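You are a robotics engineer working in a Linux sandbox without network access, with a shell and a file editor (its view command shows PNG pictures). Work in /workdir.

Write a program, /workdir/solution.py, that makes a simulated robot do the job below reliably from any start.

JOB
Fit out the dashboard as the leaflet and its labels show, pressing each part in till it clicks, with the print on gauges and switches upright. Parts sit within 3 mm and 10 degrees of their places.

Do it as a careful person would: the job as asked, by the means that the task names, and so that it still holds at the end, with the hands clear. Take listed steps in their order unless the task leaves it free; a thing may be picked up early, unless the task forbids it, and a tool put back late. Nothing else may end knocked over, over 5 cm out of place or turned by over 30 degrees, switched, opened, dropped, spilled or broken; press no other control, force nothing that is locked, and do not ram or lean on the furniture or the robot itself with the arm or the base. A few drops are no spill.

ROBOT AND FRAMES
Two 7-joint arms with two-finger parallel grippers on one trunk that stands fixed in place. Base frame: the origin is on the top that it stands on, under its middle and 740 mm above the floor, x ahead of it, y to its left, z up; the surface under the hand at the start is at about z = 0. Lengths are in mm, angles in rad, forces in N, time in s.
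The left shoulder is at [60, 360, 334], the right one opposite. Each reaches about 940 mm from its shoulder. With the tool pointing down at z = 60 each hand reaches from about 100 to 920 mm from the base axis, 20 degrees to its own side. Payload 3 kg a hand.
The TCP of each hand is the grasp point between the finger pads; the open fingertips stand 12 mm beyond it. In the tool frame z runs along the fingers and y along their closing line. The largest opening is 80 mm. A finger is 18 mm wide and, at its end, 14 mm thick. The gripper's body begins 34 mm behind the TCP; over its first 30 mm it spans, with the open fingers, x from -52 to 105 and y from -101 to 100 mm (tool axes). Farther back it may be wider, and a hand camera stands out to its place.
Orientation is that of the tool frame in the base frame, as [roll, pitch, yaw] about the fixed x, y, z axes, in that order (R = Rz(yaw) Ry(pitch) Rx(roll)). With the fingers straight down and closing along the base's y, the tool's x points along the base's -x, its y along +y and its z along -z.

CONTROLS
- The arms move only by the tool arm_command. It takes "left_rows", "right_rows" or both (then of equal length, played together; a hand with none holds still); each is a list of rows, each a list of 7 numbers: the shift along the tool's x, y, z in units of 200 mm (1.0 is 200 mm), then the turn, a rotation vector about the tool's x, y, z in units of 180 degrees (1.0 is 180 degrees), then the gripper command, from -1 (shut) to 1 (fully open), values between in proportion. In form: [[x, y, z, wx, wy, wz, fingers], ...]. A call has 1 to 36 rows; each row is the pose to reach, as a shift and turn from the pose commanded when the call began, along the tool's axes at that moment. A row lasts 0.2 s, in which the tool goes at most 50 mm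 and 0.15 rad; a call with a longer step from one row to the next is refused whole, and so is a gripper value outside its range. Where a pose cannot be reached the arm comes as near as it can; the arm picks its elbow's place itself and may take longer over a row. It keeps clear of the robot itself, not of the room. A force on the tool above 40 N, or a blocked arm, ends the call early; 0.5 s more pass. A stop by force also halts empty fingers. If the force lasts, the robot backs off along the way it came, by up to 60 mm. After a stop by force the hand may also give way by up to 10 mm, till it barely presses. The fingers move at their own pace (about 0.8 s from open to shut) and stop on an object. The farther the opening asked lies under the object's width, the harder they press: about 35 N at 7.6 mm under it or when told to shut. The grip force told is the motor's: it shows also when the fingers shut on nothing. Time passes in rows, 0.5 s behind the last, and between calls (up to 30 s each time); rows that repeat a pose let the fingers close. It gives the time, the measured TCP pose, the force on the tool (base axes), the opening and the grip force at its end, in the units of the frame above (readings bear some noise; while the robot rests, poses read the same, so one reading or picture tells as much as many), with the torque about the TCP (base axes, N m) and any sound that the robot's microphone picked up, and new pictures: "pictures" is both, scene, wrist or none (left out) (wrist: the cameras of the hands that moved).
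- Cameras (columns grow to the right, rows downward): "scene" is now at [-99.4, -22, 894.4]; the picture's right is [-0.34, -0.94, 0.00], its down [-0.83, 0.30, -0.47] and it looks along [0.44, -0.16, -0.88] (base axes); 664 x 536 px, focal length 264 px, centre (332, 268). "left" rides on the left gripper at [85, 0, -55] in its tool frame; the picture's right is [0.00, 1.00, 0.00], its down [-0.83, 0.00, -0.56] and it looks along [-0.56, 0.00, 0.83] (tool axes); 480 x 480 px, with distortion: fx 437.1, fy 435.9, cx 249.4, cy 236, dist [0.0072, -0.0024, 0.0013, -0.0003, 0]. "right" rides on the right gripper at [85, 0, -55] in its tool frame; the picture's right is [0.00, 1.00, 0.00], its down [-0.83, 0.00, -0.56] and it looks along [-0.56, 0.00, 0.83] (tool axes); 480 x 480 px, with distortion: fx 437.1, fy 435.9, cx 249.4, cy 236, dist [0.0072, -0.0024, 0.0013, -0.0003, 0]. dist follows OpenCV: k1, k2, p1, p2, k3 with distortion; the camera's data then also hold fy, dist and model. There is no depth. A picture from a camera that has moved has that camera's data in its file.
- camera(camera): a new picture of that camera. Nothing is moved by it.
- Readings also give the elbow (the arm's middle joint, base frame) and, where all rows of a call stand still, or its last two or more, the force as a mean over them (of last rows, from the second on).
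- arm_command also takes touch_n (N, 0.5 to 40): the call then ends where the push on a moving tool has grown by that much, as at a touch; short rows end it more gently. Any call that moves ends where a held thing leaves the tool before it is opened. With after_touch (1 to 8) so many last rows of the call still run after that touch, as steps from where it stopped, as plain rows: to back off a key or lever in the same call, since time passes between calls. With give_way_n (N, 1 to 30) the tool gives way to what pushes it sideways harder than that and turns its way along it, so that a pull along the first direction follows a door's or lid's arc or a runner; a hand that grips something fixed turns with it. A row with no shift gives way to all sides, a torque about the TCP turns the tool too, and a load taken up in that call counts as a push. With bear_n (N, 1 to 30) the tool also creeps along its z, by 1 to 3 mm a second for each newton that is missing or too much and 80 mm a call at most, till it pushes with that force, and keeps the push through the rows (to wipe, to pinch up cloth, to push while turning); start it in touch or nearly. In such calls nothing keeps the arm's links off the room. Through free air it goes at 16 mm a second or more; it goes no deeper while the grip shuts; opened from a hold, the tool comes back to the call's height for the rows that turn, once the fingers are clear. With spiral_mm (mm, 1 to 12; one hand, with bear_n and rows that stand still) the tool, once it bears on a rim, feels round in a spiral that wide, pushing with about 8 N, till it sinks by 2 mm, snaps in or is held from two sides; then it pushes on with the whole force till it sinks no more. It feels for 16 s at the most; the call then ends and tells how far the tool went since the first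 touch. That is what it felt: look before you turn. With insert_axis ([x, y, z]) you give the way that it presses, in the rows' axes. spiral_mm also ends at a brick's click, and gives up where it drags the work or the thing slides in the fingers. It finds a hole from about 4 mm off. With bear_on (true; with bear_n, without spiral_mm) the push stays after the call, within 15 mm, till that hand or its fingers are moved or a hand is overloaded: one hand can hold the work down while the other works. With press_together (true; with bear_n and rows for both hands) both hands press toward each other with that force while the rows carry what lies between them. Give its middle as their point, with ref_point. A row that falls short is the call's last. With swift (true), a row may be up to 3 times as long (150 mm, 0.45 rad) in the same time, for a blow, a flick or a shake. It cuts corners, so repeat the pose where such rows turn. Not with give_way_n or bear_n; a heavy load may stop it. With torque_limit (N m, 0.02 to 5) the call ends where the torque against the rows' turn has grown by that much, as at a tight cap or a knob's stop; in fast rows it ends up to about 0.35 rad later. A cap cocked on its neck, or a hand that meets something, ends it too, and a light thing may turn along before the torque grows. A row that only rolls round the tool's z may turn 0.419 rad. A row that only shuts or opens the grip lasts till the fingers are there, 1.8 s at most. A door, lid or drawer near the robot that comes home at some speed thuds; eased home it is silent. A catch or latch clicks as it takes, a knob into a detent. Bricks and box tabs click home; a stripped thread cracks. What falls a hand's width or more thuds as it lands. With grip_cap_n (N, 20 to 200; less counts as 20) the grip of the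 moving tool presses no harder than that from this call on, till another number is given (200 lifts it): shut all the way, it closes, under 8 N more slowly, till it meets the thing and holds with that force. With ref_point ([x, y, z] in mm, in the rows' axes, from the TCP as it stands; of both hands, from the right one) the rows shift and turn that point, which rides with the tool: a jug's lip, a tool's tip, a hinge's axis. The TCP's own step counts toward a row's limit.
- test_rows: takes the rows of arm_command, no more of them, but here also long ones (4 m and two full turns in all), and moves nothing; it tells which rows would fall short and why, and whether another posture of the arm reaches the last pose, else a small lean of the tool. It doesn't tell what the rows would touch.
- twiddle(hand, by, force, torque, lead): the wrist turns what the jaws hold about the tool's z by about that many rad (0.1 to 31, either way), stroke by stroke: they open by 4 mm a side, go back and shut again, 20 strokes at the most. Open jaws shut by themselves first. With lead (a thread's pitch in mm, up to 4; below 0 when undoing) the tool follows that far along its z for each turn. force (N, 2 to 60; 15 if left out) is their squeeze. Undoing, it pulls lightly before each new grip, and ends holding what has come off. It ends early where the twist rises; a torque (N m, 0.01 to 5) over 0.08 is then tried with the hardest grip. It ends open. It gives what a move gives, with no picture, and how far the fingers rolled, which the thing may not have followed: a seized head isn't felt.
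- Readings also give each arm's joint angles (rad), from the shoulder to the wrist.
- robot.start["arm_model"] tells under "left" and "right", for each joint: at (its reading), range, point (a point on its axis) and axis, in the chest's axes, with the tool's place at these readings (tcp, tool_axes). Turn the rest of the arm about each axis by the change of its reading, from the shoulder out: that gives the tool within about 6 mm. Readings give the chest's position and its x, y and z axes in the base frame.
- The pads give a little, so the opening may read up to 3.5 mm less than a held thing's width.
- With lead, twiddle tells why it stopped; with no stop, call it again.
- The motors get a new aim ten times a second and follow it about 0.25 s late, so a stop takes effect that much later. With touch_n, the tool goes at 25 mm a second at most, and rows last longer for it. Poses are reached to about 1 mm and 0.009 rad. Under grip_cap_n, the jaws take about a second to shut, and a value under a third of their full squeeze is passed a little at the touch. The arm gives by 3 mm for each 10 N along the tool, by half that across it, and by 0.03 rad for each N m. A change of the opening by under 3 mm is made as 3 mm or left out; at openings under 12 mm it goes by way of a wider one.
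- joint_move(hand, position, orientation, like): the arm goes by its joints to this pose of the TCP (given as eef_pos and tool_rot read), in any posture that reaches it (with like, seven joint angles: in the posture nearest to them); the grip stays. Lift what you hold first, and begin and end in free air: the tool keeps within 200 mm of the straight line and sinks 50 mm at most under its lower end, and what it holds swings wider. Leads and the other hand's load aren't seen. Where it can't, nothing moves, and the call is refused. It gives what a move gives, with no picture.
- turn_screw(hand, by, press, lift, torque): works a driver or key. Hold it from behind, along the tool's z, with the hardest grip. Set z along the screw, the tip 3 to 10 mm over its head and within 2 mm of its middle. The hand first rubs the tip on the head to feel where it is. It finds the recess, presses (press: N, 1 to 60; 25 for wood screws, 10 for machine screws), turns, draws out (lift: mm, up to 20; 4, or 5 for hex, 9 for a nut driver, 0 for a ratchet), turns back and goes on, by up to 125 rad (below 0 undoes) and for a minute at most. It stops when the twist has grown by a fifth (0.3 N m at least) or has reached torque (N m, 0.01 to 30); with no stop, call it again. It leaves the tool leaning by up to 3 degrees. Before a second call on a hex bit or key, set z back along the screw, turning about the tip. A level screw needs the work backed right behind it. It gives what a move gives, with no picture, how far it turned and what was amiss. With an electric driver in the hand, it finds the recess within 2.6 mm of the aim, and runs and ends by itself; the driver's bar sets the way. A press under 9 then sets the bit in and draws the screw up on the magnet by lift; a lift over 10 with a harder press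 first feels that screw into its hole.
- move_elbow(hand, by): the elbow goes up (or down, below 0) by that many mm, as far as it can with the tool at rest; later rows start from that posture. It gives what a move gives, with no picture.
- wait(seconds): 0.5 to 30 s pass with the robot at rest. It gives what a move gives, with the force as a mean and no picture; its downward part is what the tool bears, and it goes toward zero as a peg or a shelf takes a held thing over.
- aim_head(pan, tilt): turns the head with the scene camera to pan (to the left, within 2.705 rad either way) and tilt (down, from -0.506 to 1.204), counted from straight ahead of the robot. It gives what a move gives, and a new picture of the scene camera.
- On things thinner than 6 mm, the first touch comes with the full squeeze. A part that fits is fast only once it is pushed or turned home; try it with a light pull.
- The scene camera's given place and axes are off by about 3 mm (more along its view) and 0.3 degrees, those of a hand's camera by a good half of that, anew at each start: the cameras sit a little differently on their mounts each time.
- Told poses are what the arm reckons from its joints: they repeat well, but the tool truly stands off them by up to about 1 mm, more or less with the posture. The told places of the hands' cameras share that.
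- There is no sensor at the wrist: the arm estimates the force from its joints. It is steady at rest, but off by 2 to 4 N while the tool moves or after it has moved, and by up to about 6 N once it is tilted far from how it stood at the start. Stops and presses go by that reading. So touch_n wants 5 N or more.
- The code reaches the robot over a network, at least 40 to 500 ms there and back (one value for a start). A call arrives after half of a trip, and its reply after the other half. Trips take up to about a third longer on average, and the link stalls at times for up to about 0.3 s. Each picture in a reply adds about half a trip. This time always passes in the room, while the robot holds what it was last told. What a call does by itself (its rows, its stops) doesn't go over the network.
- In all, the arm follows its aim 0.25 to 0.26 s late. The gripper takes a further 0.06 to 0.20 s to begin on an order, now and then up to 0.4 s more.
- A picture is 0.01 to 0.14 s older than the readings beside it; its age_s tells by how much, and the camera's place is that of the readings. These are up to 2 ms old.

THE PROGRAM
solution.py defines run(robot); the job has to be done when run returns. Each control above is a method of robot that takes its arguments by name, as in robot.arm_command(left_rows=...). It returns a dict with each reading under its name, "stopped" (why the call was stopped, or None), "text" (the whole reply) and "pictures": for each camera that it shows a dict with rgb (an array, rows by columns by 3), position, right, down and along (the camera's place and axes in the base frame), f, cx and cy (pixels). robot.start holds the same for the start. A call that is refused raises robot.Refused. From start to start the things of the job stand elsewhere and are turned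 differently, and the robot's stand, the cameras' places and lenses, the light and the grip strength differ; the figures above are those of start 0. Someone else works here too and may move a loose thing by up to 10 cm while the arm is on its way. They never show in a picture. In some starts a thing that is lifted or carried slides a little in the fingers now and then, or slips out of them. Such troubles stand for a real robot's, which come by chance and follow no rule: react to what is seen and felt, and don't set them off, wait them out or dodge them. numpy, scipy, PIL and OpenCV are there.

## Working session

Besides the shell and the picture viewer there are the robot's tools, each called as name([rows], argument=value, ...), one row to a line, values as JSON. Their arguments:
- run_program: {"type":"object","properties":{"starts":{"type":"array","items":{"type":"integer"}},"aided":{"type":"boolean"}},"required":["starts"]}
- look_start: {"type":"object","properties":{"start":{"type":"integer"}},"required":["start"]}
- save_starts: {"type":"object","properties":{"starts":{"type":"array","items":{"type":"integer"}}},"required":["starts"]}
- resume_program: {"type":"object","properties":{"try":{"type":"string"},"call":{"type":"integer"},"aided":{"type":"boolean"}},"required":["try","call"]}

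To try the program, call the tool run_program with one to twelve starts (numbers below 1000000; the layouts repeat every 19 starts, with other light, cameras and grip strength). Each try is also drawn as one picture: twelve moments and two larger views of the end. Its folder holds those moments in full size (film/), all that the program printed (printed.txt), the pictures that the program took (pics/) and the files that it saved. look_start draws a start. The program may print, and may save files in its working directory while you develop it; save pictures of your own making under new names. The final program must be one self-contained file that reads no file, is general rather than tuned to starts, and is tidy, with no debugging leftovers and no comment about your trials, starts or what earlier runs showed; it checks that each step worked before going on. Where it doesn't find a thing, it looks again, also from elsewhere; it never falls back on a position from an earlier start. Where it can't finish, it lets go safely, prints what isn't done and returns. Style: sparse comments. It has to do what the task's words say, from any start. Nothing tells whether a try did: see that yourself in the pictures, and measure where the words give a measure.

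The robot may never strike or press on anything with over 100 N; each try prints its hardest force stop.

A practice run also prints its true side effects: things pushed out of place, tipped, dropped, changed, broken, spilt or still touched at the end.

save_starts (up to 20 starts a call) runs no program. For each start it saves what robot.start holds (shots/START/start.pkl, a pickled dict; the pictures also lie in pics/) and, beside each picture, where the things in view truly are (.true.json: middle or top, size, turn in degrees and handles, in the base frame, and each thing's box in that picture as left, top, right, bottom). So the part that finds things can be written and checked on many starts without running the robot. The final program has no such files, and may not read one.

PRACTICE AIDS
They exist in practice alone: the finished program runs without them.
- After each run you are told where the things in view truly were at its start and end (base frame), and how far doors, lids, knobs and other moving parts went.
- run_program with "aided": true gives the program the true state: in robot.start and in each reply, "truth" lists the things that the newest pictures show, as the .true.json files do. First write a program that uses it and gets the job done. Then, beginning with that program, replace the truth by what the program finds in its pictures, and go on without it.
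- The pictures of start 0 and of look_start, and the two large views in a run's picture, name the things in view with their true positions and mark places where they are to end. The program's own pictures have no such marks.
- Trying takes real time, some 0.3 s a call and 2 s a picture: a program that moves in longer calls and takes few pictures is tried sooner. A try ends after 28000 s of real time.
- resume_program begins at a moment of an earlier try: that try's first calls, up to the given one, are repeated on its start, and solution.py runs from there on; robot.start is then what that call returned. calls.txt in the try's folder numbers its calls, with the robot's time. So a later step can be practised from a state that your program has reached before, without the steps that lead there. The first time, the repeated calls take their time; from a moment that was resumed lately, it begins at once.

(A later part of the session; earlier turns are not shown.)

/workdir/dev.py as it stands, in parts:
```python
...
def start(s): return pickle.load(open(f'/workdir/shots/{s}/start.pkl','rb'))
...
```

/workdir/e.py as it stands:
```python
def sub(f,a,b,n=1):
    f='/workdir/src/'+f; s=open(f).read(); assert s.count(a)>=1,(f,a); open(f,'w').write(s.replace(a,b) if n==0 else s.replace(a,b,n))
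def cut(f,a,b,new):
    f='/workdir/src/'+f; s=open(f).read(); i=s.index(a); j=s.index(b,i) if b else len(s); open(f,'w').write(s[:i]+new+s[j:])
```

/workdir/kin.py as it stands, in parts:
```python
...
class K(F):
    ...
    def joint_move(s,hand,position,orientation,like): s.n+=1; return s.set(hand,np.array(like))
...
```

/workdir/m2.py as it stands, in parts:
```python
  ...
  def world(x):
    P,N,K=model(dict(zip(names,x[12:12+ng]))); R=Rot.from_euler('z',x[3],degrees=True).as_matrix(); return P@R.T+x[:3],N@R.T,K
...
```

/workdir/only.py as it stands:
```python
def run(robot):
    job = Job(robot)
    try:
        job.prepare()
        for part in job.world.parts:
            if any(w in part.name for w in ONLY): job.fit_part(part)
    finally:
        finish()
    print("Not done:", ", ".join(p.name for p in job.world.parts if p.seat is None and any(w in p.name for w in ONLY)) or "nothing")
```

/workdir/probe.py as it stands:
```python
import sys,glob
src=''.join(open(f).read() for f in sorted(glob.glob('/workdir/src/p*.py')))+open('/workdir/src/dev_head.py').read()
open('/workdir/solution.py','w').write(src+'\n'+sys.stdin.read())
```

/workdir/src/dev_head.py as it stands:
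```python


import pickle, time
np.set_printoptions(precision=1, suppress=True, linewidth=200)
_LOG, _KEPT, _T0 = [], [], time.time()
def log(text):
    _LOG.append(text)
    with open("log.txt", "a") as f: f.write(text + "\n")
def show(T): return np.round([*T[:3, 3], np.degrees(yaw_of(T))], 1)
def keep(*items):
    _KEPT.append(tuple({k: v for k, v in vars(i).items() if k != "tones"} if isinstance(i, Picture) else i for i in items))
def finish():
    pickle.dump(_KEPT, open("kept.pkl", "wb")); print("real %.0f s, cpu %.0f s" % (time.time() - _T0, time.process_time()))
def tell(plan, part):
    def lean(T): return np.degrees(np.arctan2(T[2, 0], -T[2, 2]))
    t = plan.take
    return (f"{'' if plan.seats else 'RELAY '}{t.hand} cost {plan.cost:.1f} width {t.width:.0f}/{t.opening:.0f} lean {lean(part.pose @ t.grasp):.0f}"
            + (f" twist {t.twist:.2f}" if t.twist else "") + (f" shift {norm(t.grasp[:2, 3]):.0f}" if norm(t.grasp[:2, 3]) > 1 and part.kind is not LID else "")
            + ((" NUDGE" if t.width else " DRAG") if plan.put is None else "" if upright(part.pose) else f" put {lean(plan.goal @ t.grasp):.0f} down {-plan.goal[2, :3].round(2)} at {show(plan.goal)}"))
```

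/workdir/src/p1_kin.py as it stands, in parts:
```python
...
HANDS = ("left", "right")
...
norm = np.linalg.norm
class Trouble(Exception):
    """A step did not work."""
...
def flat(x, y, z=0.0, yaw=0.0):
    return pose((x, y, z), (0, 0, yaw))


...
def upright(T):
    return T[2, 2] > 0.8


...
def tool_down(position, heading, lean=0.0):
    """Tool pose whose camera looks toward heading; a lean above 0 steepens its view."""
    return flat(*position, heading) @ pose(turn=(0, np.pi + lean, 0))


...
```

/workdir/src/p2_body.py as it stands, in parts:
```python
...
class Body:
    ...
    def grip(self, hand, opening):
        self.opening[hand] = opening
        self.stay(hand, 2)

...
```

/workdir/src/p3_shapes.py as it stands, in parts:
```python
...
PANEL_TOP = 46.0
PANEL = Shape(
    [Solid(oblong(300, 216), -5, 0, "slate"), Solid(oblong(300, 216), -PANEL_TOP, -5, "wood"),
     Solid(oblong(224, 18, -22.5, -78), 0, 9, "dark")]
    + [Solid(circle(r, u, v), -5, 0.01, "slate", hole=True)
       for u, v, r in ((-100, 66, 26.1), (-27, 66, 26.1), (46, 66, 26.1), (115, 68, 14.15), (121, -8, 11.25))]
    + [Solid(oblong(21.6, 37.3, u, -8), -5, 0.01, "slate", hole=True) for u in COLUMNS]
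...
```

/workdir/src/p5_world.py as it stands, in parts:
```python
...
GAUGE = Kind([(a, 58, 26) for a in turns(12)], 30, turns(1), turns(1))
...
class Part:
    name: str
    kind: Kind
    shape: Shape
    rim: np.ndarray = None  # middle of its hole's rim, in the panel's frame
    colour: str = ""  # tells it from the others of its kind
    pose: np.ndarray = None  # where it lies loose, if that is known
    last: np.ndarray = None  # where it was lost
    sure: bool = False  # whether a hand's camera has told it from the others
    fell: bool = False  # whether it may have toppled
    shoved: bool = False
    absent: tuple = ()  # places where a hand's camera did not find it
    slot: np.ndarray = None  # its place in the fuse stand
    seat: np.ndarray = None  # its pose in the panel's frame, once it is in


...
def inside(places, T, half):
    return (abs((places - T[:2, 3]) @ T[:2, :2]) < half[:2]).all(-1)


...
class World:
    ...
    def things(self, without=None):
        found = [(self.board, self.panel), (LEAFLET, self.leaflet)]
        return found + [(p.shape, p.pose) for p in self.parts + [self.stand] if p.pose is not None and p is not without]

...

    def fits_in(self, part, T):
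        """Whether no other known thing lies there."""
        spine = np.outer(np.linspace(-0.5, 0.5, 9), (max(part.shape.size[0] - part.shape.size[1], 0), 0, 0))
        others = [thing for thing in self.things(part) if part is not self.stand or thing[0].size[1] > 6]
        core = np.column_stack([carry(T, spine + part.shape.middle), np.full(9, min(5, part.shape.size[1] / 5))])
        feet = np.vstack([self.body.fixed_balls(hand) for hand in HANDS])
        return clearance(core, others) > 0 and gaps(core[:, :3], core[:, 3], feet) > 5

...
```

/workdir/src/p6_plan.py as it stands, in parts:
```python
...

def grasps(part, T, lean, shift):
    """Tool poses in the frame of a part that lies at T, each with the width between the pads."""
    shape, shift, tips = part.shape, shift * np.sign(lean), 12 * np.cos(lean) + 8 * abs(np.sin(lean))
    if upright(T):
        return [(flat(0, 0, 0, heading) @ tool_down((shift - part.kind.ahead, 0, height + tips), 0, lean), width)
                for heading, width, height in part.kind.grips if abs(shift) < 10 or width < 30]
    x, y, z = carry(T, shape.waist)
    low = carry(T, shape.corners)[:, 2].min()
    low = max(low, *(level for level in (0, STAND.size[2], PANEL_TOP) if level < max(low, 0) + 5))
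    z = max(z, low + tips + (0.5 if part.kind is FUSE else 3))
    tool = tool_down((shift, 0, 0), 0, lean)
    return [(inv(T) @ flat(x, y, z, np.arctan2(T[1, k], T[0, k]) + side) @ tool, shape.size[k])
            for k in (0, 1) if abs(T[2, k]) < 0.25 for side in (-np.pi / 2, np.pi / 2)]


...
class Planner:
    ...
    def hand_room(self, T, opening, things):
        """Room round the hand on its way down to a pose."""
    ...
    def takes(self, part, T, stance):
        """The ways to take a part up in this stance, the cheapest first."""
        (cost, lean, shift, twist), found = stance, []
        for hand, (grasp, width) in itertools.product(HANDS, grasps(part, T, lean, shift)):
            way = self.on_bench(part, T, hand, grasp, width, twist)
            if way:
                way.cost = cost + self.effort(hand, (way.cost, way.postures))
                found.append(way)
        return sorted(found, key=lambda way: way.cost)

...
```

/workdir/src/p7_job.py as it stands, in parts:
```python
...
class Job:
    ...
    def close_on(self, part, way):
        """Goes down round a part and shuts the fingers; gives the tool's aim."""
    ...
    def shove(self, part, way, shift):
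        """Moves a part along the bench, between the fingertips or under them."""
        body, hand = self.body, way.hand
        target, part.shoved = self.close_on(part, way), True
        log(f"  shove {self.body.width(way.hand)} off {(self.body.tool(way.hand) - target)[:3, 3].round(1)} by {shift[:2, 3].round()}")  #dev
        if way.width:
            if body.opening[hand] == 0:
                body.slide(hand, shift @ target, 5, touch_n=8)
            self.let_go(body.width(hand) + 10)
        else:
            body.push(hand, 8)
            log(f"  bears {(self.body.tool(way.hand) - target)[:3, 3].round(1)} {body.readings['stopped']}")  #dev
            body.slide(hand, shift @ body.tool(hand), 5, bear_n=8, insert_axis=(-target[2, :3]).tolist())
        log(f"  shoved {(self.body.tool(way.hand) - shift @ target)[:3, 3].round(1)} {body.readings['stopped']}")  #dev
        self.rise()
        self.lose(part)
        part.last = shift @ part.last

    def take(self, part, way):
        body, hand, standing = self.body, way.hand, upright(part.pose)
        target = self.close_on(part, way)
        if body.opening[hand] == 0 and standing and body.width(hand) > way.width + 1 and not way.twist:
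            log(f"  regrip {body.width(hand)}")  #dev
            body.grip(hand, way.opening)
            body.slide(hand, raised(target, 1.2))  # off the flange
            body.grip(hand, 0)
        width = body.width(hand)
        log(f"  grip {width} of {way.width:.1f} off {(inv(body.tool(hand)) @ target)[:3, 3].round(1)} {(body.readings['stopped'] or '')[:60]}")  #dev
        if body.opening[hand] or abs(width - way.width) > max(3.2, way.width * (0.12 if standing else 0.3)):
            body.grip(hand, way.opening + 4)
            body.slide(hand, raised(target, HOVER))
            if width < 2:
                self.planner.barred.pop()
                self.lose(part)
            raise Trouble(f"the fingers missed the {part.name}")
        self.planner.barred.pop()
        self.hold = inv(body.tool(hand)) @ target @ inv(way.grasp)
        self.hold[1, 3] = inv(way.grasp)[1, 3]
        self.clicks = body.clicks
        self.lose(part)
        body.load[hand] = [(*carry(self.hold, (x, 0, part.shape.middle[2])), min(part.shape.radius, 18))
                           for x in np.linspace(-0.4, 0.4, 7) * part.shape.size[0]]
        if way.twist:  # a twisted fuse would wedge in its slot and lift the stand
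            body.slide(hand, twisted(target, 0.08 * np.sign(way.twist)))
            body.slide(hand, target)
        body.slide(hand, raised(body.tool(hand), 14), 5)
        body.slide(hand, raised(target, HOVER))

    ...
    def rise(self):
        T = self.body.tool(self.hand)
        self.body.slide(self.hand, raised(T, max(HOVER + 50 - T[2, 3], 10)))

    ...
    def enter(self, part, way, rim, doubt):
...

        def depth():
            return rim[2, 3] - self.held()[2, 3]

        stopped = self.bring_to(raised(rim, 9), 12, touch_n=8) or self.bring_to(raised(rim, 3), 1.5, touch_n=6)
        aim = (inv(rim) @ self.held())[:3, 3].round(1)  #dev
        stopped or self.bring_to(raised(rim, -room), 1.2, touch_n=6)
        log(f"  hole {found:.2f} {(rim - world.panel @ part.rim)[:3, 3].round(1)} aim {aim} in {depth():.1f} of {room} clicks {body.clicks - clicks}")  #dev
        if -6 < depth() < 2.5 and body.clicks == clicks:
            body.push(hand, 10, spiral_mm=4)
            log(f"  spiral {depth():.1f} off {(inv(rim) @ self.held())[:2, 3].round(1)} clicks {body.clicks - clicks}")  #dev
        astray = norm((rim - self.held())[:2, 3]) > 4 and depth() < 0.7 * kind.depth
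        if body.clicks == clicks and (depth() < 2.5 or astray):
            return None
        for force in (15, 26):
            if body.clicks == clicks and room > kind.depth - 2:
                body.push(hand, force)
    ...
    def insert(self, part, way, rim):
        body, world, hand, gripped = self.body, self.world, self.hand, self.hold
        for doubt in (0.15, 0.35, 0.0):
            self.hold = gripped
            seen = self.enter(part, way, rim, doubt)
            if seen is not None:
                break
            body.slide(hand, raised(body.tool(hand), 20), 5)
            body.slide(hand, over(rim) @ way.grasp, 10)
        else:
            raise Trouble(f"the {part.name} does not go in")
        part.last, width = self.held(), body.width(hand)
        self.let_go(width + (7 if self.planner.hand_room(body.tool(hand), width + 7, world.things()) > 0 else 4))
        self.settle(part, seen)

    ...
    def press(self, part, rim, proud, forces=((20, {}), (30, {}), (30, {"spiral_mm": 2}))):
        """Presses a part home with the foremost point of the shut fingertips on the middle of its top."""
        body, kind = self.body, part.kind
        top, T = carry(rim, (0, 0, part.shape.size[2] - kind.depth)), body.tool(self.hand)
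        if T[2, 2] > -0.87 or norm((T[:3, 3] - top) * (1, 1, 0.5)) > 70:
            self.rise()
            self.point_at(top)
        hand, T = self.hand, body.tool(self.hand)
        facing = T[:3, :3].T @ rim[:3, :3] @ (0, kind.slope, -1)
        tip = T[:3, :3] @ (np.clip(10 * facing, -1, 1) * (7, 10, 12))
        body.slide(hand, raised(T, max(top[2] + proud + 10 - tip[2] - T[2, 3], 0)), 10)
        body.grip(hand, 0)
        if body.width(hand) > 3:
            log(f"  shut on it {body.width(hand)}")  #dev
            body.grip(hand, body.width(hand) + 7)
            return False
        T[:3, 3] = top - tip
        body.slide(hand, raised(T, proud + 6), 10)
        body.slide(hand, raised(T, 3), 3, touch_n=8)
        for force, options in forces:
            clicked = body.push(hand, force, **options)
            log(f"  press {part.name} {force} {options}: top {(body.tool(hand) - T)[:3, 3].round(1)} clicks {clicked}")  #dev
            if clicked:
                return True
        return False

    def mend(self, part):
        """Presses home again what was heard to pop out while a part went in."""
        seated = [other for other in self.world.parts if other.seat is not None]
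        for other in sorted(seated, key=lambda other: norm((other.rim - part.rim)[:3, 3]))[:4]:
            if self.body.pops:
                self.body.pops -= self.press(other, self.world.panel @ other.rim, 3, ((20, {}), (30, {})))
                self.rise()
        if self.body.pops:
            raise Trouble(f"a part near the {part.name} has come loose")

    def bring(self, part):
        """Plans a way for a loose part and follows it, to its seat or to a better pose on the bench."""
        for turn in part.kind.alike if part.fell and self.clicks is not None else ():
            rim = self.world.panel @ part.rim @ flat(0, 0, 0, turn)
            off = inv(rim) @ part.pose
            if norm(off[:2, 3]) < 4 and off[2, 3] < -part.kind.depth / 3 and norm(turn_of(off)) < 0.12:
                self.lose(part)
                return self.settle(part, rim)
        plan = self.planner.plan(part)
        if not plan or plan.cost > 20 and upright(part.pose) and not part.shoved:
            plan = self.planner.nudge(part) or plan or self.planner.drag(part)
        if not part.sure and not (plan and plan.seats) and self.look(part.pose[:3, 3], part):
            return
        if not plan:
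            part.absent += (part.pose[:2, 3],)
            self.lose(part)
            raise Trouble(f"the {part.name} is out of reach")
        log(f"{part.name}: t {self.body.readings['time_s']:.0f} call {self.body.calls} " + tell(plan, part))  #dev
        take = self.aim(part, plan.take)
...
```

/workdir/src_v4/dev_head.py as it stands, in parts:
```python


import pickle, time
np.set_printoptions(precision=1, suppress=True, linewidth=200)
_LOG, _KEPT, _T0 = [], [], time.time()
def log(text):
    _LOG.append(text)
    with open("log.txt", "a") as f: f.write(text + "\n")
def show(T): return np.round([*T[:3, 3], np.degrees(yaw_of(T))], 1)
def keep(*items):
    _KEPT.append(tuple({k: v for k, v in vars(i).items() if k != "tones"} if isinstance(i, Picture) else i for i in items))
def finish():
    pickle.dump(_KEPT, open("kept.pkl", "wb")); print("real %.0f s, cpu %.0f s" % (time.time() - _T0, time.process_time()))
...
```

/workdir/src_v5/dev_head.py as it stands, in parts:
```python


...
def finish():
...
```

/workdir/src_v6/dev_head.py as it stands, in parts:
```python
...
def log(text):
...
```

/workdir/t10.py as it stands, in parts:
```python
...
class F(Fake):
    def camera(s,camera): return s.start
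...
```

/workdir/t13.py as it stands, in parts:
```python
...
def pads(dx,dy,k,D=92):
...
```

```bash
cd /workdir; grep -l "heard: pop" runs/*/log.txt; for s in 101 105 110 114; do echo == $s; grep -B5 -A3 "passed its limit" runs/043_start$s/log.txt | grep -v guess | cut -c1-150; done; sed -n 145,160p runs/043_start103/calls.txt
```

```text
runs/015_start3/log.txt
runs/022_start53/log.txt
runs/022_start55/log.txt
runs/025_start47/log.txt
runs/032_start78/log.txt
runs/043_start103/log.txt
== 101
  see TRIM gauge merit 1.32 at [288.6 -20.9  -0.9 -42.4] moved 0.6
  grip 57.2 of 58.0 off [-1.   0.   0.1] 
  hand 0.79 [-0.6 -0.1 -1.1] [ 0.1 -0.1 -0. ] slid 0.80 [-0.7 -0.1 -1.1] [ 0.2 -0.2  0. ] width 57.2
  needle -0.5
  hole 0.66 [-0.1 -0.2  0.2] aim [-0.1 -0.2  3.4] in 2.0 of 22.5 clicks 0
    ! arm_command stopped in row 3 (right hand): the force on the tool passed its limit at 40 N (the readings are from after the stop); the commanded 
  spiral 24.6 off [-2.3  1.1] clicks 0
  press TRIM gauge 20 {}: top [-0.1 -0.2  0.9] clicks True
NAV switch: t 170 call 92 left cost 1.4 width 42/58 lean -0
== 105
  grip 56.7 of 58.0 off [-0.1 -0.4 -0.2] 
  hand 0.87 [ 0.  -0.7 -0.1] [-0.1 -0.2  0. ] slid 0.89 [-0.  -0.7 -0.1] [-0.1 -0.3  0. ] width 56.7
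  needle 0.2
  hole 0.75 [1.8 0.1 0.6] aim [-0.2  0.4  3.1] in 2.4 of 24.0 clicks 0
  spiral 25.2 off [-1.  -1.7] clicks 0
    ! arm_command stopped in row 3 (right hand): the force on the tool passed its limit at 40 N (the readings are from after the stop); the commanded 
  press TRIM gauge 20 {}: top [0.4 0.  0.5] clicks True
NAV switch: t 128 call 74 left cost 1.5 width 42/58 lean -0
  see NAV switch merit 1.21 at [ 310.5 -146.4   -1.   -62.6] moved 1.0
--
  grip 40.8 of 42.0 off [0.1 0.4 0.1] 
    drift left [-0.18, -0.19, 0.22, 0.08, 0.33, 0.01, -0.25]
  hand 0.68 [-0.5  0.2 -0.3] [ 0.1 -0.2 -0.1] slid 0.68 [-0.5  0.2 -0.2] [ 0.2 -0.3 -0.1] width 40.8
  hole 0.80 [ 0.8 -0.5 -0.5] aim [-0.1  0.2  2.9] in 20.3 of 22.0 clicks 0
  push 15 20.7 off [ 0.7 -0.4] clicks 0
    ! arm_command stopped in row 3 (left hand): the force on the tool passed its limit at 40 N (the readings are from after the stop); the commanded p
  push 26 21.9 off [ 1.2 -0.3] clicks 1
  see fuse stand merit 1.44 at [ 574.8 -595.2    1.   114. ] moved 0.3
  stand ['red', 'yellow', 'tan', 'green', 'blue', 'purple']
== 110
  see VOLTS gauge merit 1.31 at [339.5 -52.2  -0.7 -55.7] moved 0.9
  grip 56.8 of 58.0 off [-0.2  0.6  0. ] 
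  hand 0.82 [-0.5  0.2 -0.4] [ 0.   0.1 -0. ] slid 0.81 [-0.5  0.2 -0.4] [-0.   0.1 -0. ] width 56.8
  needle 0.2
  hole 0.68 [0.7 0.4 1.2] aim [-0.1  0.3  3.5] in 1.9 of 24.0 clicks 0
    ! arm_command stopped in row 3 (right hand): the force on the tool passed its limit at 40 N (the readings are from after the stop); the commanded 
  spiral 25.2 off [-1.3 -0.9] clicks 0
  press VOLTS gauge 20 {}: top [1.  0.3 1.2] clicks False
  press VOLTS gauge 30 {}: top [0.5 0.4 0.2] clicks True
--
  see TRIM gauge merit 1.38 at [305.   63.2  -0.8 -48.1] moved 1.0
  grip 57.4 of 58.0 off [-0.3 -0.1  0.1] 
  hand 0.80 [-1.   0.  -0.6] [ 0.1  0.  -0. ] slid 0.86 [-1.2  0.  -0.5] [ 0.1 -0.3 -0. ] width 57.4
  needle 0.2
  hole 0.69 [ 0.4 -0.5  0.6] aim [0.1 0.5 3.5] in 1.4 of 24.0 clicks 0
    ! arm_command stopped in row 3 (right hand): the force on the tool passed its limit at 40 N (the readings are from after the stop); the commanded 
  spiral 24.8 off [-1.9  0.4] clicks 0
  press TRIM gauge 20 {}: top [-0.6  0.2  0.9] clicks True
NAV switch: t 136 call 78 left cost 1.3 width 42/58 lean -0
== 114
  see stop button merit 1.30 at [ 844.4 -392.9   -2.6  -45.1] moved 2.2
  grip 29.4 of 30.4 off [-0.1 -0.5  0.1] 
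  hand 0.69 [-0.1 -0.2 -0.7] [-0.1 -0.6  0. ] slid 0.70 [ 0.2 -0.2 -1. ] [-0.1 -1.   0.1] width 29.4
  hole 0.64 [ 1.5  0.2 -0.2] aim [0.9 0.1 2.6] in 0.4 of 21.5 clicks 0
  spiral 22.6 off [-1.5  1.1] clicks 0
    ! arm_command stopped in row 3 (right hand): the force on the tool passed its limit at 40 N (the readings are from after the stop); the commanded 
  press stop button 20 {}: top [0.2 0.1 0.6] clicks True
outlet cap: t 818 call 391 right cost 1.8 width 30/46 lean -0
  see outlet cap merit 1.42 at [ 731.3 -512.8    0.4  -45.1] moved 1.3
145 237.4 s arm_command
146 239.2 s arm_command
147 240.7 s arm_command
148 241.9 s arm_command
149 243.1 s arm_command
150 244.8 s joint_move
151 246.7 s joint_move
152 246.8 s camera
153 249.3 s arm_command
154 250.9 s arm_command
155 255.4 s arm_command
156 257.0 s arm_command
157 258.1 s arm_command
158 259.3 s arm_command
159 260.1 s arm_command
160 261.3 s arm_command
```

```bash
cd /workdir; grep -B7 -A8 "heard: pop" runs/032_start78/log.txt | grep -v guess | cut -c1-160; cat > solution.py <<'E'
def run(robot):
    print(robot.start["text"][:900])
    r = robot.camera(camera="scene")
    print([(x["name"][:6], [round(c,1) for c in x["centre"]]) for x in r["truth"] if "switch" in x["name"] or "gauge" in x["name"]])
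    r = robot.camera(camera="left")
    print([(x["name"][:6], [round(c,1) for c in x["centre"]]) for x in r["truth"] if "switch" in x["name"] or "gauge" in x["name"]])
E
sed -n 153,170p runs/043_start103/calls.txt
```

```text
  push 26 21.8 off [-0.4 -0.1] clicks 1
HORN switch: t 275 call 148 left cost 3.8 width 22/38 lean -12
  see HORN switch merit 1.37 at [ 155.6 -239.9    0.3  -51.9] moved 0.9
  grip 21.3 of 22.3 off [ 0.2  0.8 -0.2] 
  hand 0.68 [-0.8  0.2  0.1] [ 0.  -0.1 -0. ] slid 0.66 [-0.9  0.3  0.3] [ 0.1 -0.2 -0.1] width 21.3
  hole 0.82 [0.9 0.1 0.4] aim [0.6 0.2 2.7] in 1.5 of 17.5 clicks 0
  spiral 22.0 off [ 0.1 -1.2] clicks 1
    ! arm_command heard: pop
  press HORN switch 20 {}: top [ 0.4 -0.4 -0. ] clicks False
  press HORN switch 30 {}: top [ 0.5 -0.4 -0.1] clicks False
  press BILGE switch 20 {}: top [ 0.2 -1.  -0.3] clicks True
DECK switch: t 333 call 183 right cost 2.8 width 42/58 lean -0
  see DECK switch merit 1.30 at [228.1  10.7   0.2 -52.5] moved 1.2
    drift right [-0.11, 0.19, 0.19, -0.03, 0.32, -0.13, -0.23]
  grip 40.8 of 42.0 off [-0.6  0.2 -0.4] 
    drift right [0.17, -0.24, -0.26, 0.05, -0.43, 0.14, 0.32]
153 249.3 s arm_command
154 250.9 s arm_command
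155 255.4 s arm_command
156 257.0 s arm_command
157 258.1 s arm_command
158 259.3 s arm_command
159 260.1 s arm_command
160 261.3 s arm_command
161 262.5 s arm_command
162 263.8 s arm_command
163 264.6 s arm_command
164 265.5 s arm_command
165 266.5 s arm_command
166 268.1 s arm_command
167 269.1 s arm_command
168 270.4 s arm_command
169 271.6 s arm_command
170 272.8 s arm_command
```

resume_program(try="043_start103", call=156, aided=true)

```text
start 103: the program ran to its end; ended at 257 s after 2 calls; force stops 0; side effects: dash rocker is still touched; picture: runs/044_start103/film.png
truly, at the start (base frame, mm): fuel gauge middle [378.0, 55.0, 20.0], turned -16.0 degrees; volt gauge middle [466.0, -78.0, 20.0], turned -63.0 degrees; trim gauge middle [334.0, -66.0, 20.0], turned -54.0 degrees; rocker switch middle [280.0, -142.0, 18.0], turned -47.0 degrees; blade fuse middle [583.0, -620.0, 19.0], turned -29.0 degrees; rocker switch middle [242.0, -214.0, 18.0], turned -60.0 degrees; blade fuse middle [678.0, -672.0, 19.0], turned -29.0 degrees; rocker switch middle [291.0, -22.0, 18.0], turned -44.0 degrees; blade fuse middle [520.0, -585.0, 19.0], turned -29.0 degrees; rocker switch middle [116.0, -227.0, 18.0], turned -34.0 degrees; blade fuse middle [647.0, -654.0, 19.0], turned -29.0 degrees; rocker switch middle [235.0, 53.0, 18.0], turned -74.0 degrees; blade fuse middle [552.0, -602.0, 19.0], turned -29.0 degrees; rocker switch middle [149.0, -12.0, 18.0], turned -10.0 degrees; blade fuse middle [615.0, -637.0, 19.0], turned -29.0 degrees; fuse cover middle [674.0, -533.0, 13.0], turned -37.0 degrees
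truly, at the end (base frame, mm): fuel gauge middle [425.0, -183.0, 36.0], turned -44.0 degrees; volt gauge middle [477.0, -235.0, 36.0], turned -45.0 degrees; trim gauge middle [528.0, -286.0, 36.0], turned -45.0 degrees; rocker switch middle [359.0, -221.0, 42.0], turned -45.0 degrees; rocker switch middle [386.0, -249.0, 42.0], turned -45.0 degrees; rocker switch middle [414.0, -276.0, 42.0], turned -45.0 degrees; rocker switch middle [441.0, -304.0, 44.0], turned -46.0 degrees; rocker switch middle [235.0, 53.0, 18.0], turned -74.0 degrees; rocker switch middle [149.0, -12.0, 18.0], turned -10.0 degrees; fuse cover middle [674.0, -533.0, 13.0], turned -37.0 degrees; power outlet middle [718.0, -380.0, 22.0], turned -80.0 degrees; stop button middle [789.0, -425.0, 22.0], turned -63.0 degrees; panel leaflet middle [699.0, -99.0, 133.0], turned -45.0 degrees; fuse stand middle [599.0, -628.0, 8.0], turned -29.0 degrees
time_s: 257.0
left_eef_pos: [442.1, -303.8, 69.7]
left_tool_rot: [3.14, 0.421, 0.782]
left_contact_force: [2.6, -3.0, -2.2]
left_mean force: [2.23, -2.55, -2.08]
left_moment: [-0.13, -0.11, 0.2]
left_opening: 28.0
left_finger_force: 0.1
left_joint angles: [0.757, 1.03, 0.321, 1.248, 0.194, 0.84, -1.566]
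left_elbow: [268.0, 126.8, 429.9]
right_eef_pos: [106.6, -1058.6, 249.7]
right_tool_rot: [3.131, -0.103, -2.563]
right_contact_force: [1.0, -0.2, 0.0]
right_mean force: [1.06, -0.19, -0.02]
right_moment: [0.05, 0.08, 0.19]
right_opening: 0.0
right_finger_force: 31.9
right_joint angles: [-1.574, 0.522, 0.112, 1.559, -0.178, 1.03, -1.969]
right_elbow: [68.1, -588.9, 567.1]
left joints allow a turn about the tool's z of: [2.443, -3.84]
chest position: [-0.0, 0.2, 334.1]
chest axes: [[1.0, 0.0, 0.0], [0.0, 1.0, 0.0], [0.0, 0.0, 1.0]]
head pan, tilt: [-0.347, 1.052]
[('fuel g', [425.0, -183.0, 36.0]), ('volt g', [477.0, -235.0, 36.0]), ('rocker', [359.0, -221.0, 42.0]), ('rocker', [386.0, -249.0, 42.0]), ('rocker', [414.0, -276.0, 42.0]), ('rocker', [441.0, -304.0, 44.0]), ('rocker', [235.0, 53.0, 18.0]), ('rocker', [149.0, -12.0, 18.0])]
[('fuel g', [425.0, -183.0, 36.0]), ('volt g', [477.0, -235.0, 36.0]), ('trim g', [528.0, -286.0, 36.0]), ('rocker', [359.0, -221.0, 42.0]), ('rocker', [386.0, -249.0, 42.0]), ('rocker', [414.0, -276.0, 42.0]), ('rocker', [441.0, -304.0, 44.0]), ('rocker', [235.0, 53.0, 18.0]), ('rocker', [149.0, -12.0, 18.0])]
```

resume_program(try="043_start103", call=157, aided=true)

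```text
start 103: the program ran to its end; ended at 259 s after 2 calls; force stops 0; side effects: none; picture: runs/045_start103/film.png
truly, at the start (base frame, mm): fuel gauge middle [378.0, 55.0, 20.0], turned -16.0 degrees; volt gauge middle [466.0, -78.0, 20.0], turned -63.0 degrees; trim gauge middle [334.0, -66.0, 20.0], turned -54.0 degrees; rocker switch middle [280.0, -142.0, 18.0], turned -47.0 degrees; blade fuse middle [583.0, -620.0, 19.0], turned -29.0 degrees; rocker switch middle [242.0, -214.0, 18.0], turned -60.0 degrees; blade fuse middle [678.0, -672.0, 19.0], turned -29.0 degrees; rocker switch middle [291.0, -22.0, 18.0], turned -44.0 degrees; blade fuse middle [520.0, -585.0, 19.0], turned -29.0 degrees; rocker switch middle [116.0, -227.0, 18.0], turned -34.0 degrees; blade fuse middle [647.0, -654.0, 19.0], turned -29.0 degrees; rocker switch middle [235.0, 53.0, 18.0], turned -74.0 degrees; blade fuse middle [552.0, -602.0, 19.0], turned -29.0 degrees; rocker switch middle [149.0, -12.0, 18.0], turned -10.0 degrees; blade fuse middle [615.0, -637.0, 19.0], turned -29.0 degrees; fuse cover middle [674.0, -533.0, 13.0], turned -37.0 degrees
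truly, at the end (base frame, mm): fuel gauge middle [425.0, -183.0, 36.0], turned -44.0 degrees; volt gauge middle [477.0, -235.0, 36.0], turned -45.0 degrees; trim gauge middle [528.0, -286.0, 36.0], turned -45.0 degrees; rocker switch middle [359.0, -221.0, 42.0], turned -45.0 degrees; rocker switch middle [386.0, -249.0, 42.0], turned -45.0 degrees; rocker switch middle [413.0, -276.0, 42.0], turned -45.0 degrees; rocker switch middle [441.0, -304.0, 44.0], turned -46.0 degrees; rocker switch middle [235.0, 53.0, 18.0], turned -74.0 degrees; rocker switch middle [149.0, -12.0, 18.0], turned -10.0 degrees; fuse cover middle [674.0, -533.0, 13.0], turned -37.0 degrees; stop button middle [789.0, -425.0, 22.0], turned -63.0 degrees; panel leaflet middle [699.0, -99.0, 133.0], turned -45.0 degrees; fuse stand middle [599.0, -628.0, 8.0], turned -29.0 degrees
time_s: 258.1
left_eef_pos: [441.6, -302.4, 86.8]
left_tool_rot: [3.142, 0.421, 0.783]
left_contact_force: [1.3, -0.7, -0.3]
left_moment: [-0.06, -0.1, 0.04]
left_opening: 28.5
left_finger_force: 0.0
left_joint angles: [0.75, 0.993, 0.325, 1.269, 0.194, 0.855, -1.559]
left_elbow: [267.2, 130.8, 440.9]
right_eef_pos: [106.8, -1058.8, 249.6]
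right_tool_rot: [3.131, -0.103, -2.562]
right_contact_force: [1.1, -0.2, 0.0]
right_moment: [0.06, 0.07, 0.18]
right_opening: 0.0
right_finger_force: 32.7
right_joint angles: [-1.574, 0.522, 0.112, 1.559, -0.176, 1.03, -1.969]
right_elbow: [68.0, -588.8, 567.0]
left joints allow a turn about the tool's z of: [2.443, -3.84]
chest position: [-0.0, 0.2, 334.1]
chest axes: [[1.0, 0.0, 0.0], [0.0, 1.0, 0.0], [0.0, 0.0, 1.0]]
head pan, tilt: [-0.347, 1.052]
heard: pop
[('fuel g', [425.0, -183.0, 36.0]), ('volt g', [477.0, -235.0, 36.0]), ('trim g', [528.0, -286.0, 36.0]), ('rocker', [359.0, -221.0, 42.0]), ('rocker', [386.0, -249.0, 42.0]), ('rocker', [413.0, -276.0, 42.0]), ('rocker', [441.0, -304.0, 44.0]), ('rocker', [235.0, 53.0, 18.0]), ('rocker', [149.0, -12.0, 18.0])]
[('fuel g', [425.0, -183.0, 36.0]), ('volt g', [477.0, -235.0, 36.0]), ('trim g', [528.0, -286.0, 36.0]), ('rocker', [359.0, -221.0, 42.0]), ('rocker', [386.0, -249.0, 42.0]), ('rocker', [413.0, -276.0, 42.0]), ('rocker', [441.0, -304.0, 44.0]), ('rocker', [235.0, 53.0, 18.0]), ('rocker', [149.0, -12.0, 18.0])]
```

```bash
cd /workdir; cat > solution.py <<'E'
def run(robot):
    print([l for l in robot.start["text"].splitlines() if "heard" in l or "left_eef" in l or "left_open" in l])
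E
tail -32 runs/043_start103/calls.txt | tr '\n' ';'
```

```text
168 270.4 s arm_command;169 271.6 s arm_command;170 272.8 s arm_command;171 273.6 s arm_command;172 274.4 s arm_command;173 275.5 s arm_command;174 277.5 s arm_command;175 278.7 s arm_command;176 279.9 s arm_command;177 281.2 s arm_command;178 282.4 s arm_command;179 283.2 s arm_command;180 284.2 s arm_command;181 285.8 s joint_move;182 286.6 s arm_command;183 287.7 s arm_command;184 289.5 s arm_command;185 290.5 s arm_command;186 291.7 s arm_command;187 293.0 s arm_command;188 294.2 s arm_command;189 295.0 s arm_command;190 295.8 s arm_command;191 297.3 s joint_move;192 298.1 s arm_command;193 299.1 s arm_command;194 300.9 s arm_command;195 302.0 s arm_command;196 303.2 s arm_command;197 304.4 s arm_command;198 305.6 s arm_command;199 306.4 s arm_command;
```

resume_program(try="043_start103", call=161)

```text
start 103: the program ran to its end; ended at 263 s after 0 calls; force stops 0; side effects: dash rocker is still touched; picture: runs/046_start103/film.png
truly, at the start (base frame, mm): fuel gauge middle [378.0, 55.0, 20.0], turned -16.0 degrees; volt gauge middle [466.0, -78.0, 20.0], turned -63.0 degrees; trim gauge middle [334.0, -66.0, 20.0], turned -54.0 degrees; rocker switch middle [280.0, -142.0, 18.0], turned -47.0 degrees; blade fuse middle [583.0, -620.0, 19.0], turned -29.0 degrees; rocker switch middle [242.0, -214.0, 18.0], turned -60.0 degrees; blade fuse middle [678.0, -672.0, 19.0], turned -29.0 degrees; rocker switch middle [291.0, -22.0, 18.0], turned -44.0 degrees; blade fuse middle [520.0, -585.0, 19.0], turned -29.0 degrees; rocker switch middle [116.0, -227.0, 18.0], turned -34.0 degrees; blade fuse middle [647.0, -654.0, 19.0], turned -29.0 degrees; rocker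 switch middle [235.0, 53.0, 18.0], turned -74.0 degrees; blade fuse middle [552.0, -602.0, 19.0], turned -29.0 degrees; rocker switch middle [149.0, -12.0, 18.0], turned -10.0 degrees; blade fuse middle [615.0, -637.0, 19.0], turned -29.0 degrees; fuse cover middle [674.0, -533.0, 13.0], turned -37.0 degrees
truly, at the end (base frame, mm): fuel gauge middle [425.0, -183.0, 36.0], turned -44.0 degrees; volt gauge middle [477.0, -235.0, 36.0], turned -45.0 degrees; trim gauge middle [528.0, -286.0, 36.0], turned -45.0 degrees; rocker switch middle [359.0, -221.0, 42.0], turned -45.0 degrees; rocker switch middle [386.0, -249.0, 42.0], turned -45.0 degrees; rocker switch middle [413.0, -276.0, 42.0], turned -45.0 degrees; rocker switch middle [441.0, -304.0, 42.0], turned -45.0 degrees; rocker switch middle [235.0, 53.0, 18.0], turned -74.0 degrees; rocker switch middle [149.0, -12.0, 18.0], turned -10.0 degrees; fuse cover middle [674.0, -533.0, 13.0], turned -37.0 degrees; stop button middle [789.0, -425.0, 22.0], turned -63.0 degrees; panel leaflet middle [699.0, -99.0, 133.0], turned -45.0 degrees; fuse stand middle [599.0, -628.0, 8.0], turned -29.0 degrees
['left_eef_pos: [441.3, -305.5, 73.7]', 'left_opening: 0.0', 'heard: snap']
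```

```bash
cd /workdir; cat > solution.py <<'E'
import numpy as np
def run(robot):
    def say(t, r): print(t, r["left_eef_pos"], r["left_opening"], r["left_contact_force"], [l for l in r["text"].splitlines() if "heard" in l], (r["stopped"] or "")[:50])
    def go(dz, f, n, **k): return robot.arm_command(left_rows=[[0,0,dz/200*(i+1)/n,0,0,0,f] for i in range(n)], **k)
    for name, (x, y) in (("BILGE", (413.5, -276.3)), ("NAV", (358.6, -221.2))):
        say(name, robot.joint_move(hand="left", position=[x, y, 130], orientation=[np.pi, 0, np.radians(135)]))
        go(0, 0.45, 3); go(66, 0.45, 8, touch_n=8); say("grip", go(0, -1, 3))
        for k in range(5): say("pull", go(-1.5, -1, 2))
        say("push", go(0, -1, 3, bear_n=26))
        go(0, 0.45, 3); go(-66, 0.45, 4)
E
```

```text
(no output)
```

resume_program(try="043_start103", call=199)

```text
start 103: the program ran to its end; ended at 343 s after 24 calls; force stops 0; side effects: none; picture: runs/047_start103/film.png
truly, at the start (base frame, mm): fuel gauge middle [378.0, 55.0, 20.0], turned -16.0 degrees; volt gauge middle [466.0, -78.0, 20.0], turned -63.0 degrees; trim gauge middle [334.0, -66.0, 20.0], turned -54.0 degrees; rocker switch middle [280.0, -142.0, 18.0], turned -47.0 degrees; blade fuse middle [583.0, -620.0, 19.0], turned -29.0 degrees; rocker switch middle [242.0, -214.0, 18.0], turned -60.0 degrees; blade fuse middle [678.0, -672.0, 19.0], turned -29.0 degrees; rocker switch middle [291.0, -22.0, 18.0], turned -44.0 degrees; blade fuse middle [520.0, -585.0, 19.0], turned -29.0 degrees; rocker switch middle [116.0, -227.0, 18.0], turned -34.0 degrees; blade fuse middle [647.0, -654.0, 19.0], turned -29.0 degrees; rocker switch middle [235.0, 53.0, 18.0], turned -74.0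 degrees; blade fuse middle [552.0, -602.0, 19.0], turned -29.0 degrees; rocker switch middle [149.0, -12.0, 18.0], turned -10.0 degrees; blade fuse middle [615.0, -637.0, 19.0], turned -29.0 degrees; fuse cover middle [674.0, -533.0, 13.0], turned -37.0 degrees
truly, at the end (base frame, mm): volt gauge middle [477.0, -235.0, 36.0], turned -45.0 degrees; trim gauge middle [528.0, -286.0, 36.0], turned -45.0 degrees; rocker switch middle [386.0, -249.0, 42.0], turned -45.0 degrees; rocker switch middle [413.0, -276.0, 42.0], turned -45.0 degrees; rocker switch middle [441.0, -304.0, 42.0], turned -45.0 degrees; rocker switch middle [235.0, 53.0, 18.0], turned -74.0 degrees; rocker switch middle [149.0, -12.0, 18.0], turned -10.0 degrees; fuse cover middle [674.0, -533.0, 13.0], turned -37.0 degrees; stop button middle [789.0, -425.0, 22.0], turned -63.0 degrees; panel leaflet middle [699.0, -99.0, 133.0], turned -45.0 degrees
BILGE [412.7, -276.4, 130.0] 0.0 [0.3, 1.3, -2.1] [] 
grip [413.1, -275.9, 63.9] 41.0 [0.7, 1.5, 0.7] [] 
pull [413.1, -275.9, 63.9] 41.0 [1.6, -0.2, -4.0] [] 
pull [413.1, -275.9, 63.9] 41.0 [1.8, -0.4, -7.3] [] 
pull [413.1, -275.9, 63.9] 41.0 [2.7, -2.2, -11.9] [] 
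pull [413.1, -275.9, 63.9] 41.0 [3.3, -3.1, -13.8] [] 
pull [413.1, -275.9, 63.9] 41.0 [4.5, -5.1, -17.6] [] 
push [413.1, -276.0, 63.9] 41.0 [-6.4, 13.0, 17.0] [] 
NAV [358.8, -221.1, 130.4] 57.9 [1.8, -0.9, 1.8] [] 
grip [358.7, -221.6, 63.9] 41.0 [0.1, -2.0, 1.8] [] 
pull [358.7, -221.6, 63.9] 41.0 [0.6, -2.7, -0.8] [] 
pull [358.7, -221.6, 63.9] 41.0 [1.5, -4.3, -5.8] [] 
pull [358.7, -221.6, 63.9] 41.0 [2.0, -5.4, -7.9] [] 
pull [358.7, -221.6, 63.9] 41.0 [3.1, -7.4, -12.2] [] 
pull [358.7, -221.6, 63.9] 41.0 [3.7, -8.5, -14.2] [] 
push [358.7, -221.6, 63.9] 41.0 [-5.8, 9.0, 21.2] []
```

```bash
cd /workdir; python - <<'E'
from e import *
sub('p7_job.py',"if -6 < depth() < 2.5 and body.clicks == clicks:","if -6 < depth() < room / 2 and body.clicks == clicks:")
sub('p7_job.py',"hand_room(body.tool(hand), width + 7, world.things()) > 0","hand_room(body.tool(hand), width + 12, world.things()) > 0")
sub('p7_job.py','''"""Presses a part home with the foremost point of the shut fingertips on the middle of its top."""''','''"""Presses a part home with the shut fingertips on the middle of its top; gives how far it then stands proud."""''')
sub('p7_job.py',"""            body.grip(hand, body.width(hand) + 7)
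            return False
""","""            body.grip(hand, body.width(hand) + 7)
            return np.inf
""")
sub('p7_job.py',"""            if clicked:
                return True
        return False
""","""            if clicked:
                break
        return (body.tool(hand) - T)[2, 3]
""")
cut('p7_job.py',"    def mend(self, part):","    def bring(self",'''    def mend(self, part):
        """After a pop, presses the parts round this one home again till one of them clicks."""
        body, clicks = self.body, self.body.clicks
        seated = [other for other in self.world.parts if other.seat is not None]
        for other in sorted(seated, key=lambda other: norm((other.rim - part.rim)[:3, 3]))[:4]:
            if body.pops > body.clicks - clicks:
                proud = self.press(other, self.world.panel @ other.rim, 3, ((20, {}), (30, {})))
                self.rise()
                if abs(proud) > 3.5:
                    other.seat = None
                    raise Trouble(f"the {other.name} has come loose")
        body.pops = 0

''')
sub('p6_plan.py','''def grasps(part, T, lean, shift):
    """Tool poses in the frame of a part that lies at T, each with the width between the pads."""
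    shape, shift, tips = part.shape, shift * np.sign(lean), 12 * np.cos(lean) + 8 * abs(np.sin(lean))
    if upright(T):
        return [(flat(0, 0, 0, heading) @ tool_down((shift - part.kind.ahead, 0, height + tips), 0, lean), width)
                for heading, width, height in part.kind.grips if abs(shift) < 10 or width < 30]
''','''def grasps(part, T, lean, shift, sunk=0.0):
    """Tool poses in the frame of a part that lies at T, each with the width between the pads."""
    shape, shift, tips = part.shape, shift * np.sign(lean), 12 * np.cos(lean) + 8 * abs(np.sin(lean))
    if upright(T):
        tool = tool_down((shift - part.kind.ahead, 0, tips), 0, lean)
        return [(flat(0, 0, max(height, sunk + 2.5), heading) @ tool, width)
                for heading, width, height in part.kind.grips if abs(shift) < 10 or width < 30]
''')
sub('p6_plan.py',"in itertools.product(HANDS, grasps(part, T, lean, shift)):","in itertools.product(HANDS, grasps(part, T, lean, shift, self.world.sunk(T))):")
sub('p5_world.py','''    def fits_in(self''','''    def sunk(self, T):
        """How deep a part with this pose stands in the panel."""
        return max(PANEL_TOP - T[2, 3], 0) * (upright(T) and inside(T[:2, 3], self.panel, PANEL.size / 2))

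    def fits_in(self''')
sub('p5_world.py',"    shoved: bool = False\n","    shoves: int = 0\n")
sub('p7_job.py',"""        target, part.shoved = self.close_on(part, way), True
""","""        target = self.close_on(part, way)
        part.shoves += 1
""")
sub('p7_job.py',"""        if not plan or plan.cost > 20 and upright(part.pose) and not part.shoved:
            plan =""","""        awkward = not plan or plan.cost > 20 and upright(part.pose) and not part.shoves
        if awkward and part.shoves < 8 and self.world.sunk(part.pose) < 3:
            plan =""")
E
grep -n "shoved" src/*.py | cut -c1-120; bash anom.sh 043 130 7 | grep -v "^TRIM gauge.*DRAG"; grep -B4 -A3 "missed" runs/043_start1{01,10,12}/log.txt | grep -v guess | cut -d- -f2- | cut -c1-150
```

```text
src/p6_plan.py:49:    put: Way  # None where the part is only shoved
src/p7_job.py:136:        log(f"  shoved {(self.body.tool(way.hand) - shift @ target)[:3, 3].round(1)} {body.readings['s
== runs/043_start100 Not done: nothing
  hand 0.52 [0.7 1.3 0.6] [ 0.2  0.2 -0. ] slid 0.70 [1.9 1.4 0.3] [ 0.8 -1.7  0. ] width 4.2 SLID
  hand 0.56 [0.1 0.9 0.4] [ 0.2 -0.  -0.2] slid 0.73 [-0.3  1.1  0.7] [ 0.9 -0.3 -1.1] width 4.2 SLID
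== runs/043_start101 Not done: nothing
TROUBLE the fingers missed the VOLTS gauge (call 41)
  hand 0.51 [0.2 0.7 2. ] [-0.4 -0.3  0.3] slid 0.70 [-0.2  0.6  2.5] [-0.8 -1.4  0.7] width 40.9 SLID
  hand 0.26 [ 0.2 -0.4 -0.1] [ 0.1  0.1 -0. ] slid 0.72 [ 0.  -0.4  4.6] [ 0.1 -0.6 -0. ] width 34.8 SLID
== runs/043_start102 Not done: nothing
  LOST ANCHOR switch at [ 628.6 -881.5    0.    45.3]
  hand 0.51 [ 0.3 -0.2  0.8] [ 0.2  0.3 -0.1] slid 0.82 [-0.5 -0.1  2. ] [ 0.5  2.4 -0.1] width 21.1 SLID
SLIP PUMP switch at [ 149.5 -138.5   13.8  -64.4] call 196
== runs/043_start103 Not done: DECK switch, PUMP switch, 5 A fuse, 3 A fuse, 10 A fuse, 15 A fuse, 20 A fuse, 30 A fuse, fuse cover, power outlet, stop button, outlet cap
    ! arm_command heard: pop
== runs/043_start105 Not done: nothing
  LOST ANCHOR switch at [ 661.6 -784.8    0.    45.2]
SLIP fuse cover at [ 662.7 -513.7   90.8  -38.7] call 323
== runs/043_start106 Not done: nothing
TROUBLE the fuses cannot be told apart (call 215)
== runs/043_start109 Not done: TRIM gauge
TROUBLE the TRIM gauge did not click (call 80)
== runs/043_start110 Not done: nothing
SLIP NAV switch at [ 302.5 -161.5   78.4  -43.1] call 88
NAV switch: t 157 call 92 RELAY left cost 23.7 width 24/35 lean -24 shift 14 put 64 down [ 0. -1.  0.] at [365.3 -55.8  22.7  -1.6
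NAV switch: t 182 call 94 RELAY left cost 27.4 width 24/40 lean -0 put -0 down [ 0.1 -0.1  1. ] at [ 336.5 -102.3   33.8  162.5]
NAV switch: t 227 call 112 RELAY left cost 21.5 width 24/40 lean -24 shift 15 put 64 down [-0.  -1.  -0.1] at [363.9 -55.8  20.9  
NAV switch: t 283 call 132 RELAY left cost 12.6 width 24/40 lean -0 put 56 down [-0.1 -0.5 -0.9] at [364.9 -64.7   8.6   5.1]
  hand 0.29 [-0.2  0.6 -0.5] [-0.2 -0.1  0.1] slid 0.59 [-0.3  0.5 -1.4] [-1.   4.1  0.6] width 24.5 SLID
TROUBLE the fingers missed the ANCHOR switch (call 180)
== runs/043_start111 Not done: nothing
  LOST ANCHOR switch at [ 592.4 -871.3    0.    45.1]
TROUBLE the left arm does not reach the HORN switch (call 156)
== runs/043_start112 Not done: nothing
TROUBLE the fingers missed the ANCHOR switch (call 110)
    refused right [0.33, -0.04, 0.27, 1.84, 0.47, 1.38, 0.31] [0.08, -0.26, 0.17, 1.9, 0.5, 1.38, -0.16]
    refused right [0.24, -0.17, 0.16, 1.87, 0.48, 1.38, 0.04] [0.08, -0.26, 0.17, 1.9, 0.5, 1.38, -0.16]
    refused right [0.21, -0.22, 0.1, 1.88, 0.48, 1.38, -0.07] [0.08, -0.26, 0.17, 1.9, 0.5, 1.38, -0.16]
    refused right [0.2, -0.24, 0.09, 1.89, 0.47, 1.38, -0.12] [0.08, -0.26, 0.17, 1.9, 0.5, 1.38, -0.16]
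    refused right [0.2, -0.25, 0.08, 1.89, 0.47, 1.37, -0.13] [0.08, -0.26, 0.17, 1.9, 0.5, 1.38, -0.16]
SLIP DECK switch at [229.2   6.9  77.5 -14.2] call 198
== runs/043_start113 Not done: nothing
  hand 0.55 [-0.   0.8  1.7] [ 0.1 -0.6 -0.2] slid 0.71 [-1.   1.   2.8] [ 0.5 -0.4 -0.2] width 40.8 SLID
== runs/043_start114 Not done: nothing
  hand 0.46 [1.1 0.1 2.2] [ 0.2 -0.6 -0.2] slid 0.80 [-0.3  0.1  4.1] [ 0.5  1.1 -0.2] width 21.2 SLID
TROUBLE the fuses cannot be told apart (call 212)
  hand 0.49 [-0.3  0.2 -0.5] [-0.3 -0.1 -0.1] slid 0.71 [ 1.4  0.1 -2. ] [-1.2 -2.1 -0.4] width 4.0 SLID
SLIP stop button at [ 844.3 -392.9   75.   -45.1] call 366
SLIP outlet cap at [ 730.9 -513.1   77.4  -45. ] call 399
  press FUEL gauge 30 {}: top [ 0.5 -0.8  1.4] clicks True
VOLTS gauge: t 67 call 33 left cost 3.3 width 58/74 lean -0
  see VOLTS gauge merit 1.27 at [360.2 -75.8  -1.1 -52.9] moved 1.1
  grip 0.0 of 58.0 off [-0.  -0.3 -0.2] 
runs/043_start101/log.txt:TROUBLE the fingers missed the VOLTS gauge (call 41)
  see TRIM gauge merit 1.34 at [289.2 -20.9  -2.1 -42.2] moved 0.3
  see NAV switch merit 1.29 at [ 308.7 -149.     1.   -21.1] moved 0.2
  see BILGE switch merit 1.41 at [ 244.6 -198.    -0.   -58.6] moved 0.3
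-
  push 26 22.2 off [-0.8  0. ] clicks 1
ANCHOR switch: t 403 call 171 left cost 7.0 width 22/38 lean 36
  see ANCHOR switch merit 1.43 at [ 192.6 -291.    -0.9  -21.5] moved 1.8
  grip 0.0 of 22.3 off [-0.   0.3 -0.4] 
runs/043_start110/log.txt:TROUBLE the fingers missed the ANCHOR switch (call 180)
  see HORN switch merit 1.44 at [ 197.6 -204.2    0.5  -64.8] moved 0.9
  see PUMP switch merit 1.34 at [ 112.3 -222.6    0.4  -55.9] moved 4.2
-
    unlike right [-0.37, -0.0, 0.37, 0.0, 0.01, 0.0, -0.01]
  see ANCHOR switch merit 1.32 at [ 222.  -215.7   -0.8  -70.6] moved 0.8
  see HORN switch merit 1.35 at [ 195.  -164.1   -1.8  -33.9] moved 0.6
  grip 0.0 of 22.3 off [-0.   0.2 -0.3] 
runs/043_start112/log.txt:TROUBLE the fingers missed the ANCHOR switch (call 110)
  see BILGE switch merit 1.37 at [ 294.  -169.     0.6  -76.8] moved 0.3
  see HORN switch merit 1.34 at [ 195.2 -164.4    0.6  -33.9] moved 0.4
  see PUMP switch merit 1.36 at [  58.2 -163.9   -0.5  -25.1] moved 3.9
```

```bash
cd /workdir; cat > twist.py <<'E'
_enter, _DONE = Job.enter, []
def enter(self, part, way, rim, doubt):
    if part.name not in _DONE and part.kind is GAUGE and part.name != "FUEL gauge" or part.name == "FUEL gauge" and not _DONE and self.body.readings["time_s"] % 1 < 0.5:
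        _DONE.append(part.name); log("TWIST"); rim = rim @ flat(0, 0, 0, 0.3 * (-1) ** len(_DONE))
    return _enter(self, part, way, rim, doubt)
Job.enter = enter
E
(cat twist.py only.py; echo 'ONLY=("gauge",)') | python probe.py
```

```text
(no output)
```

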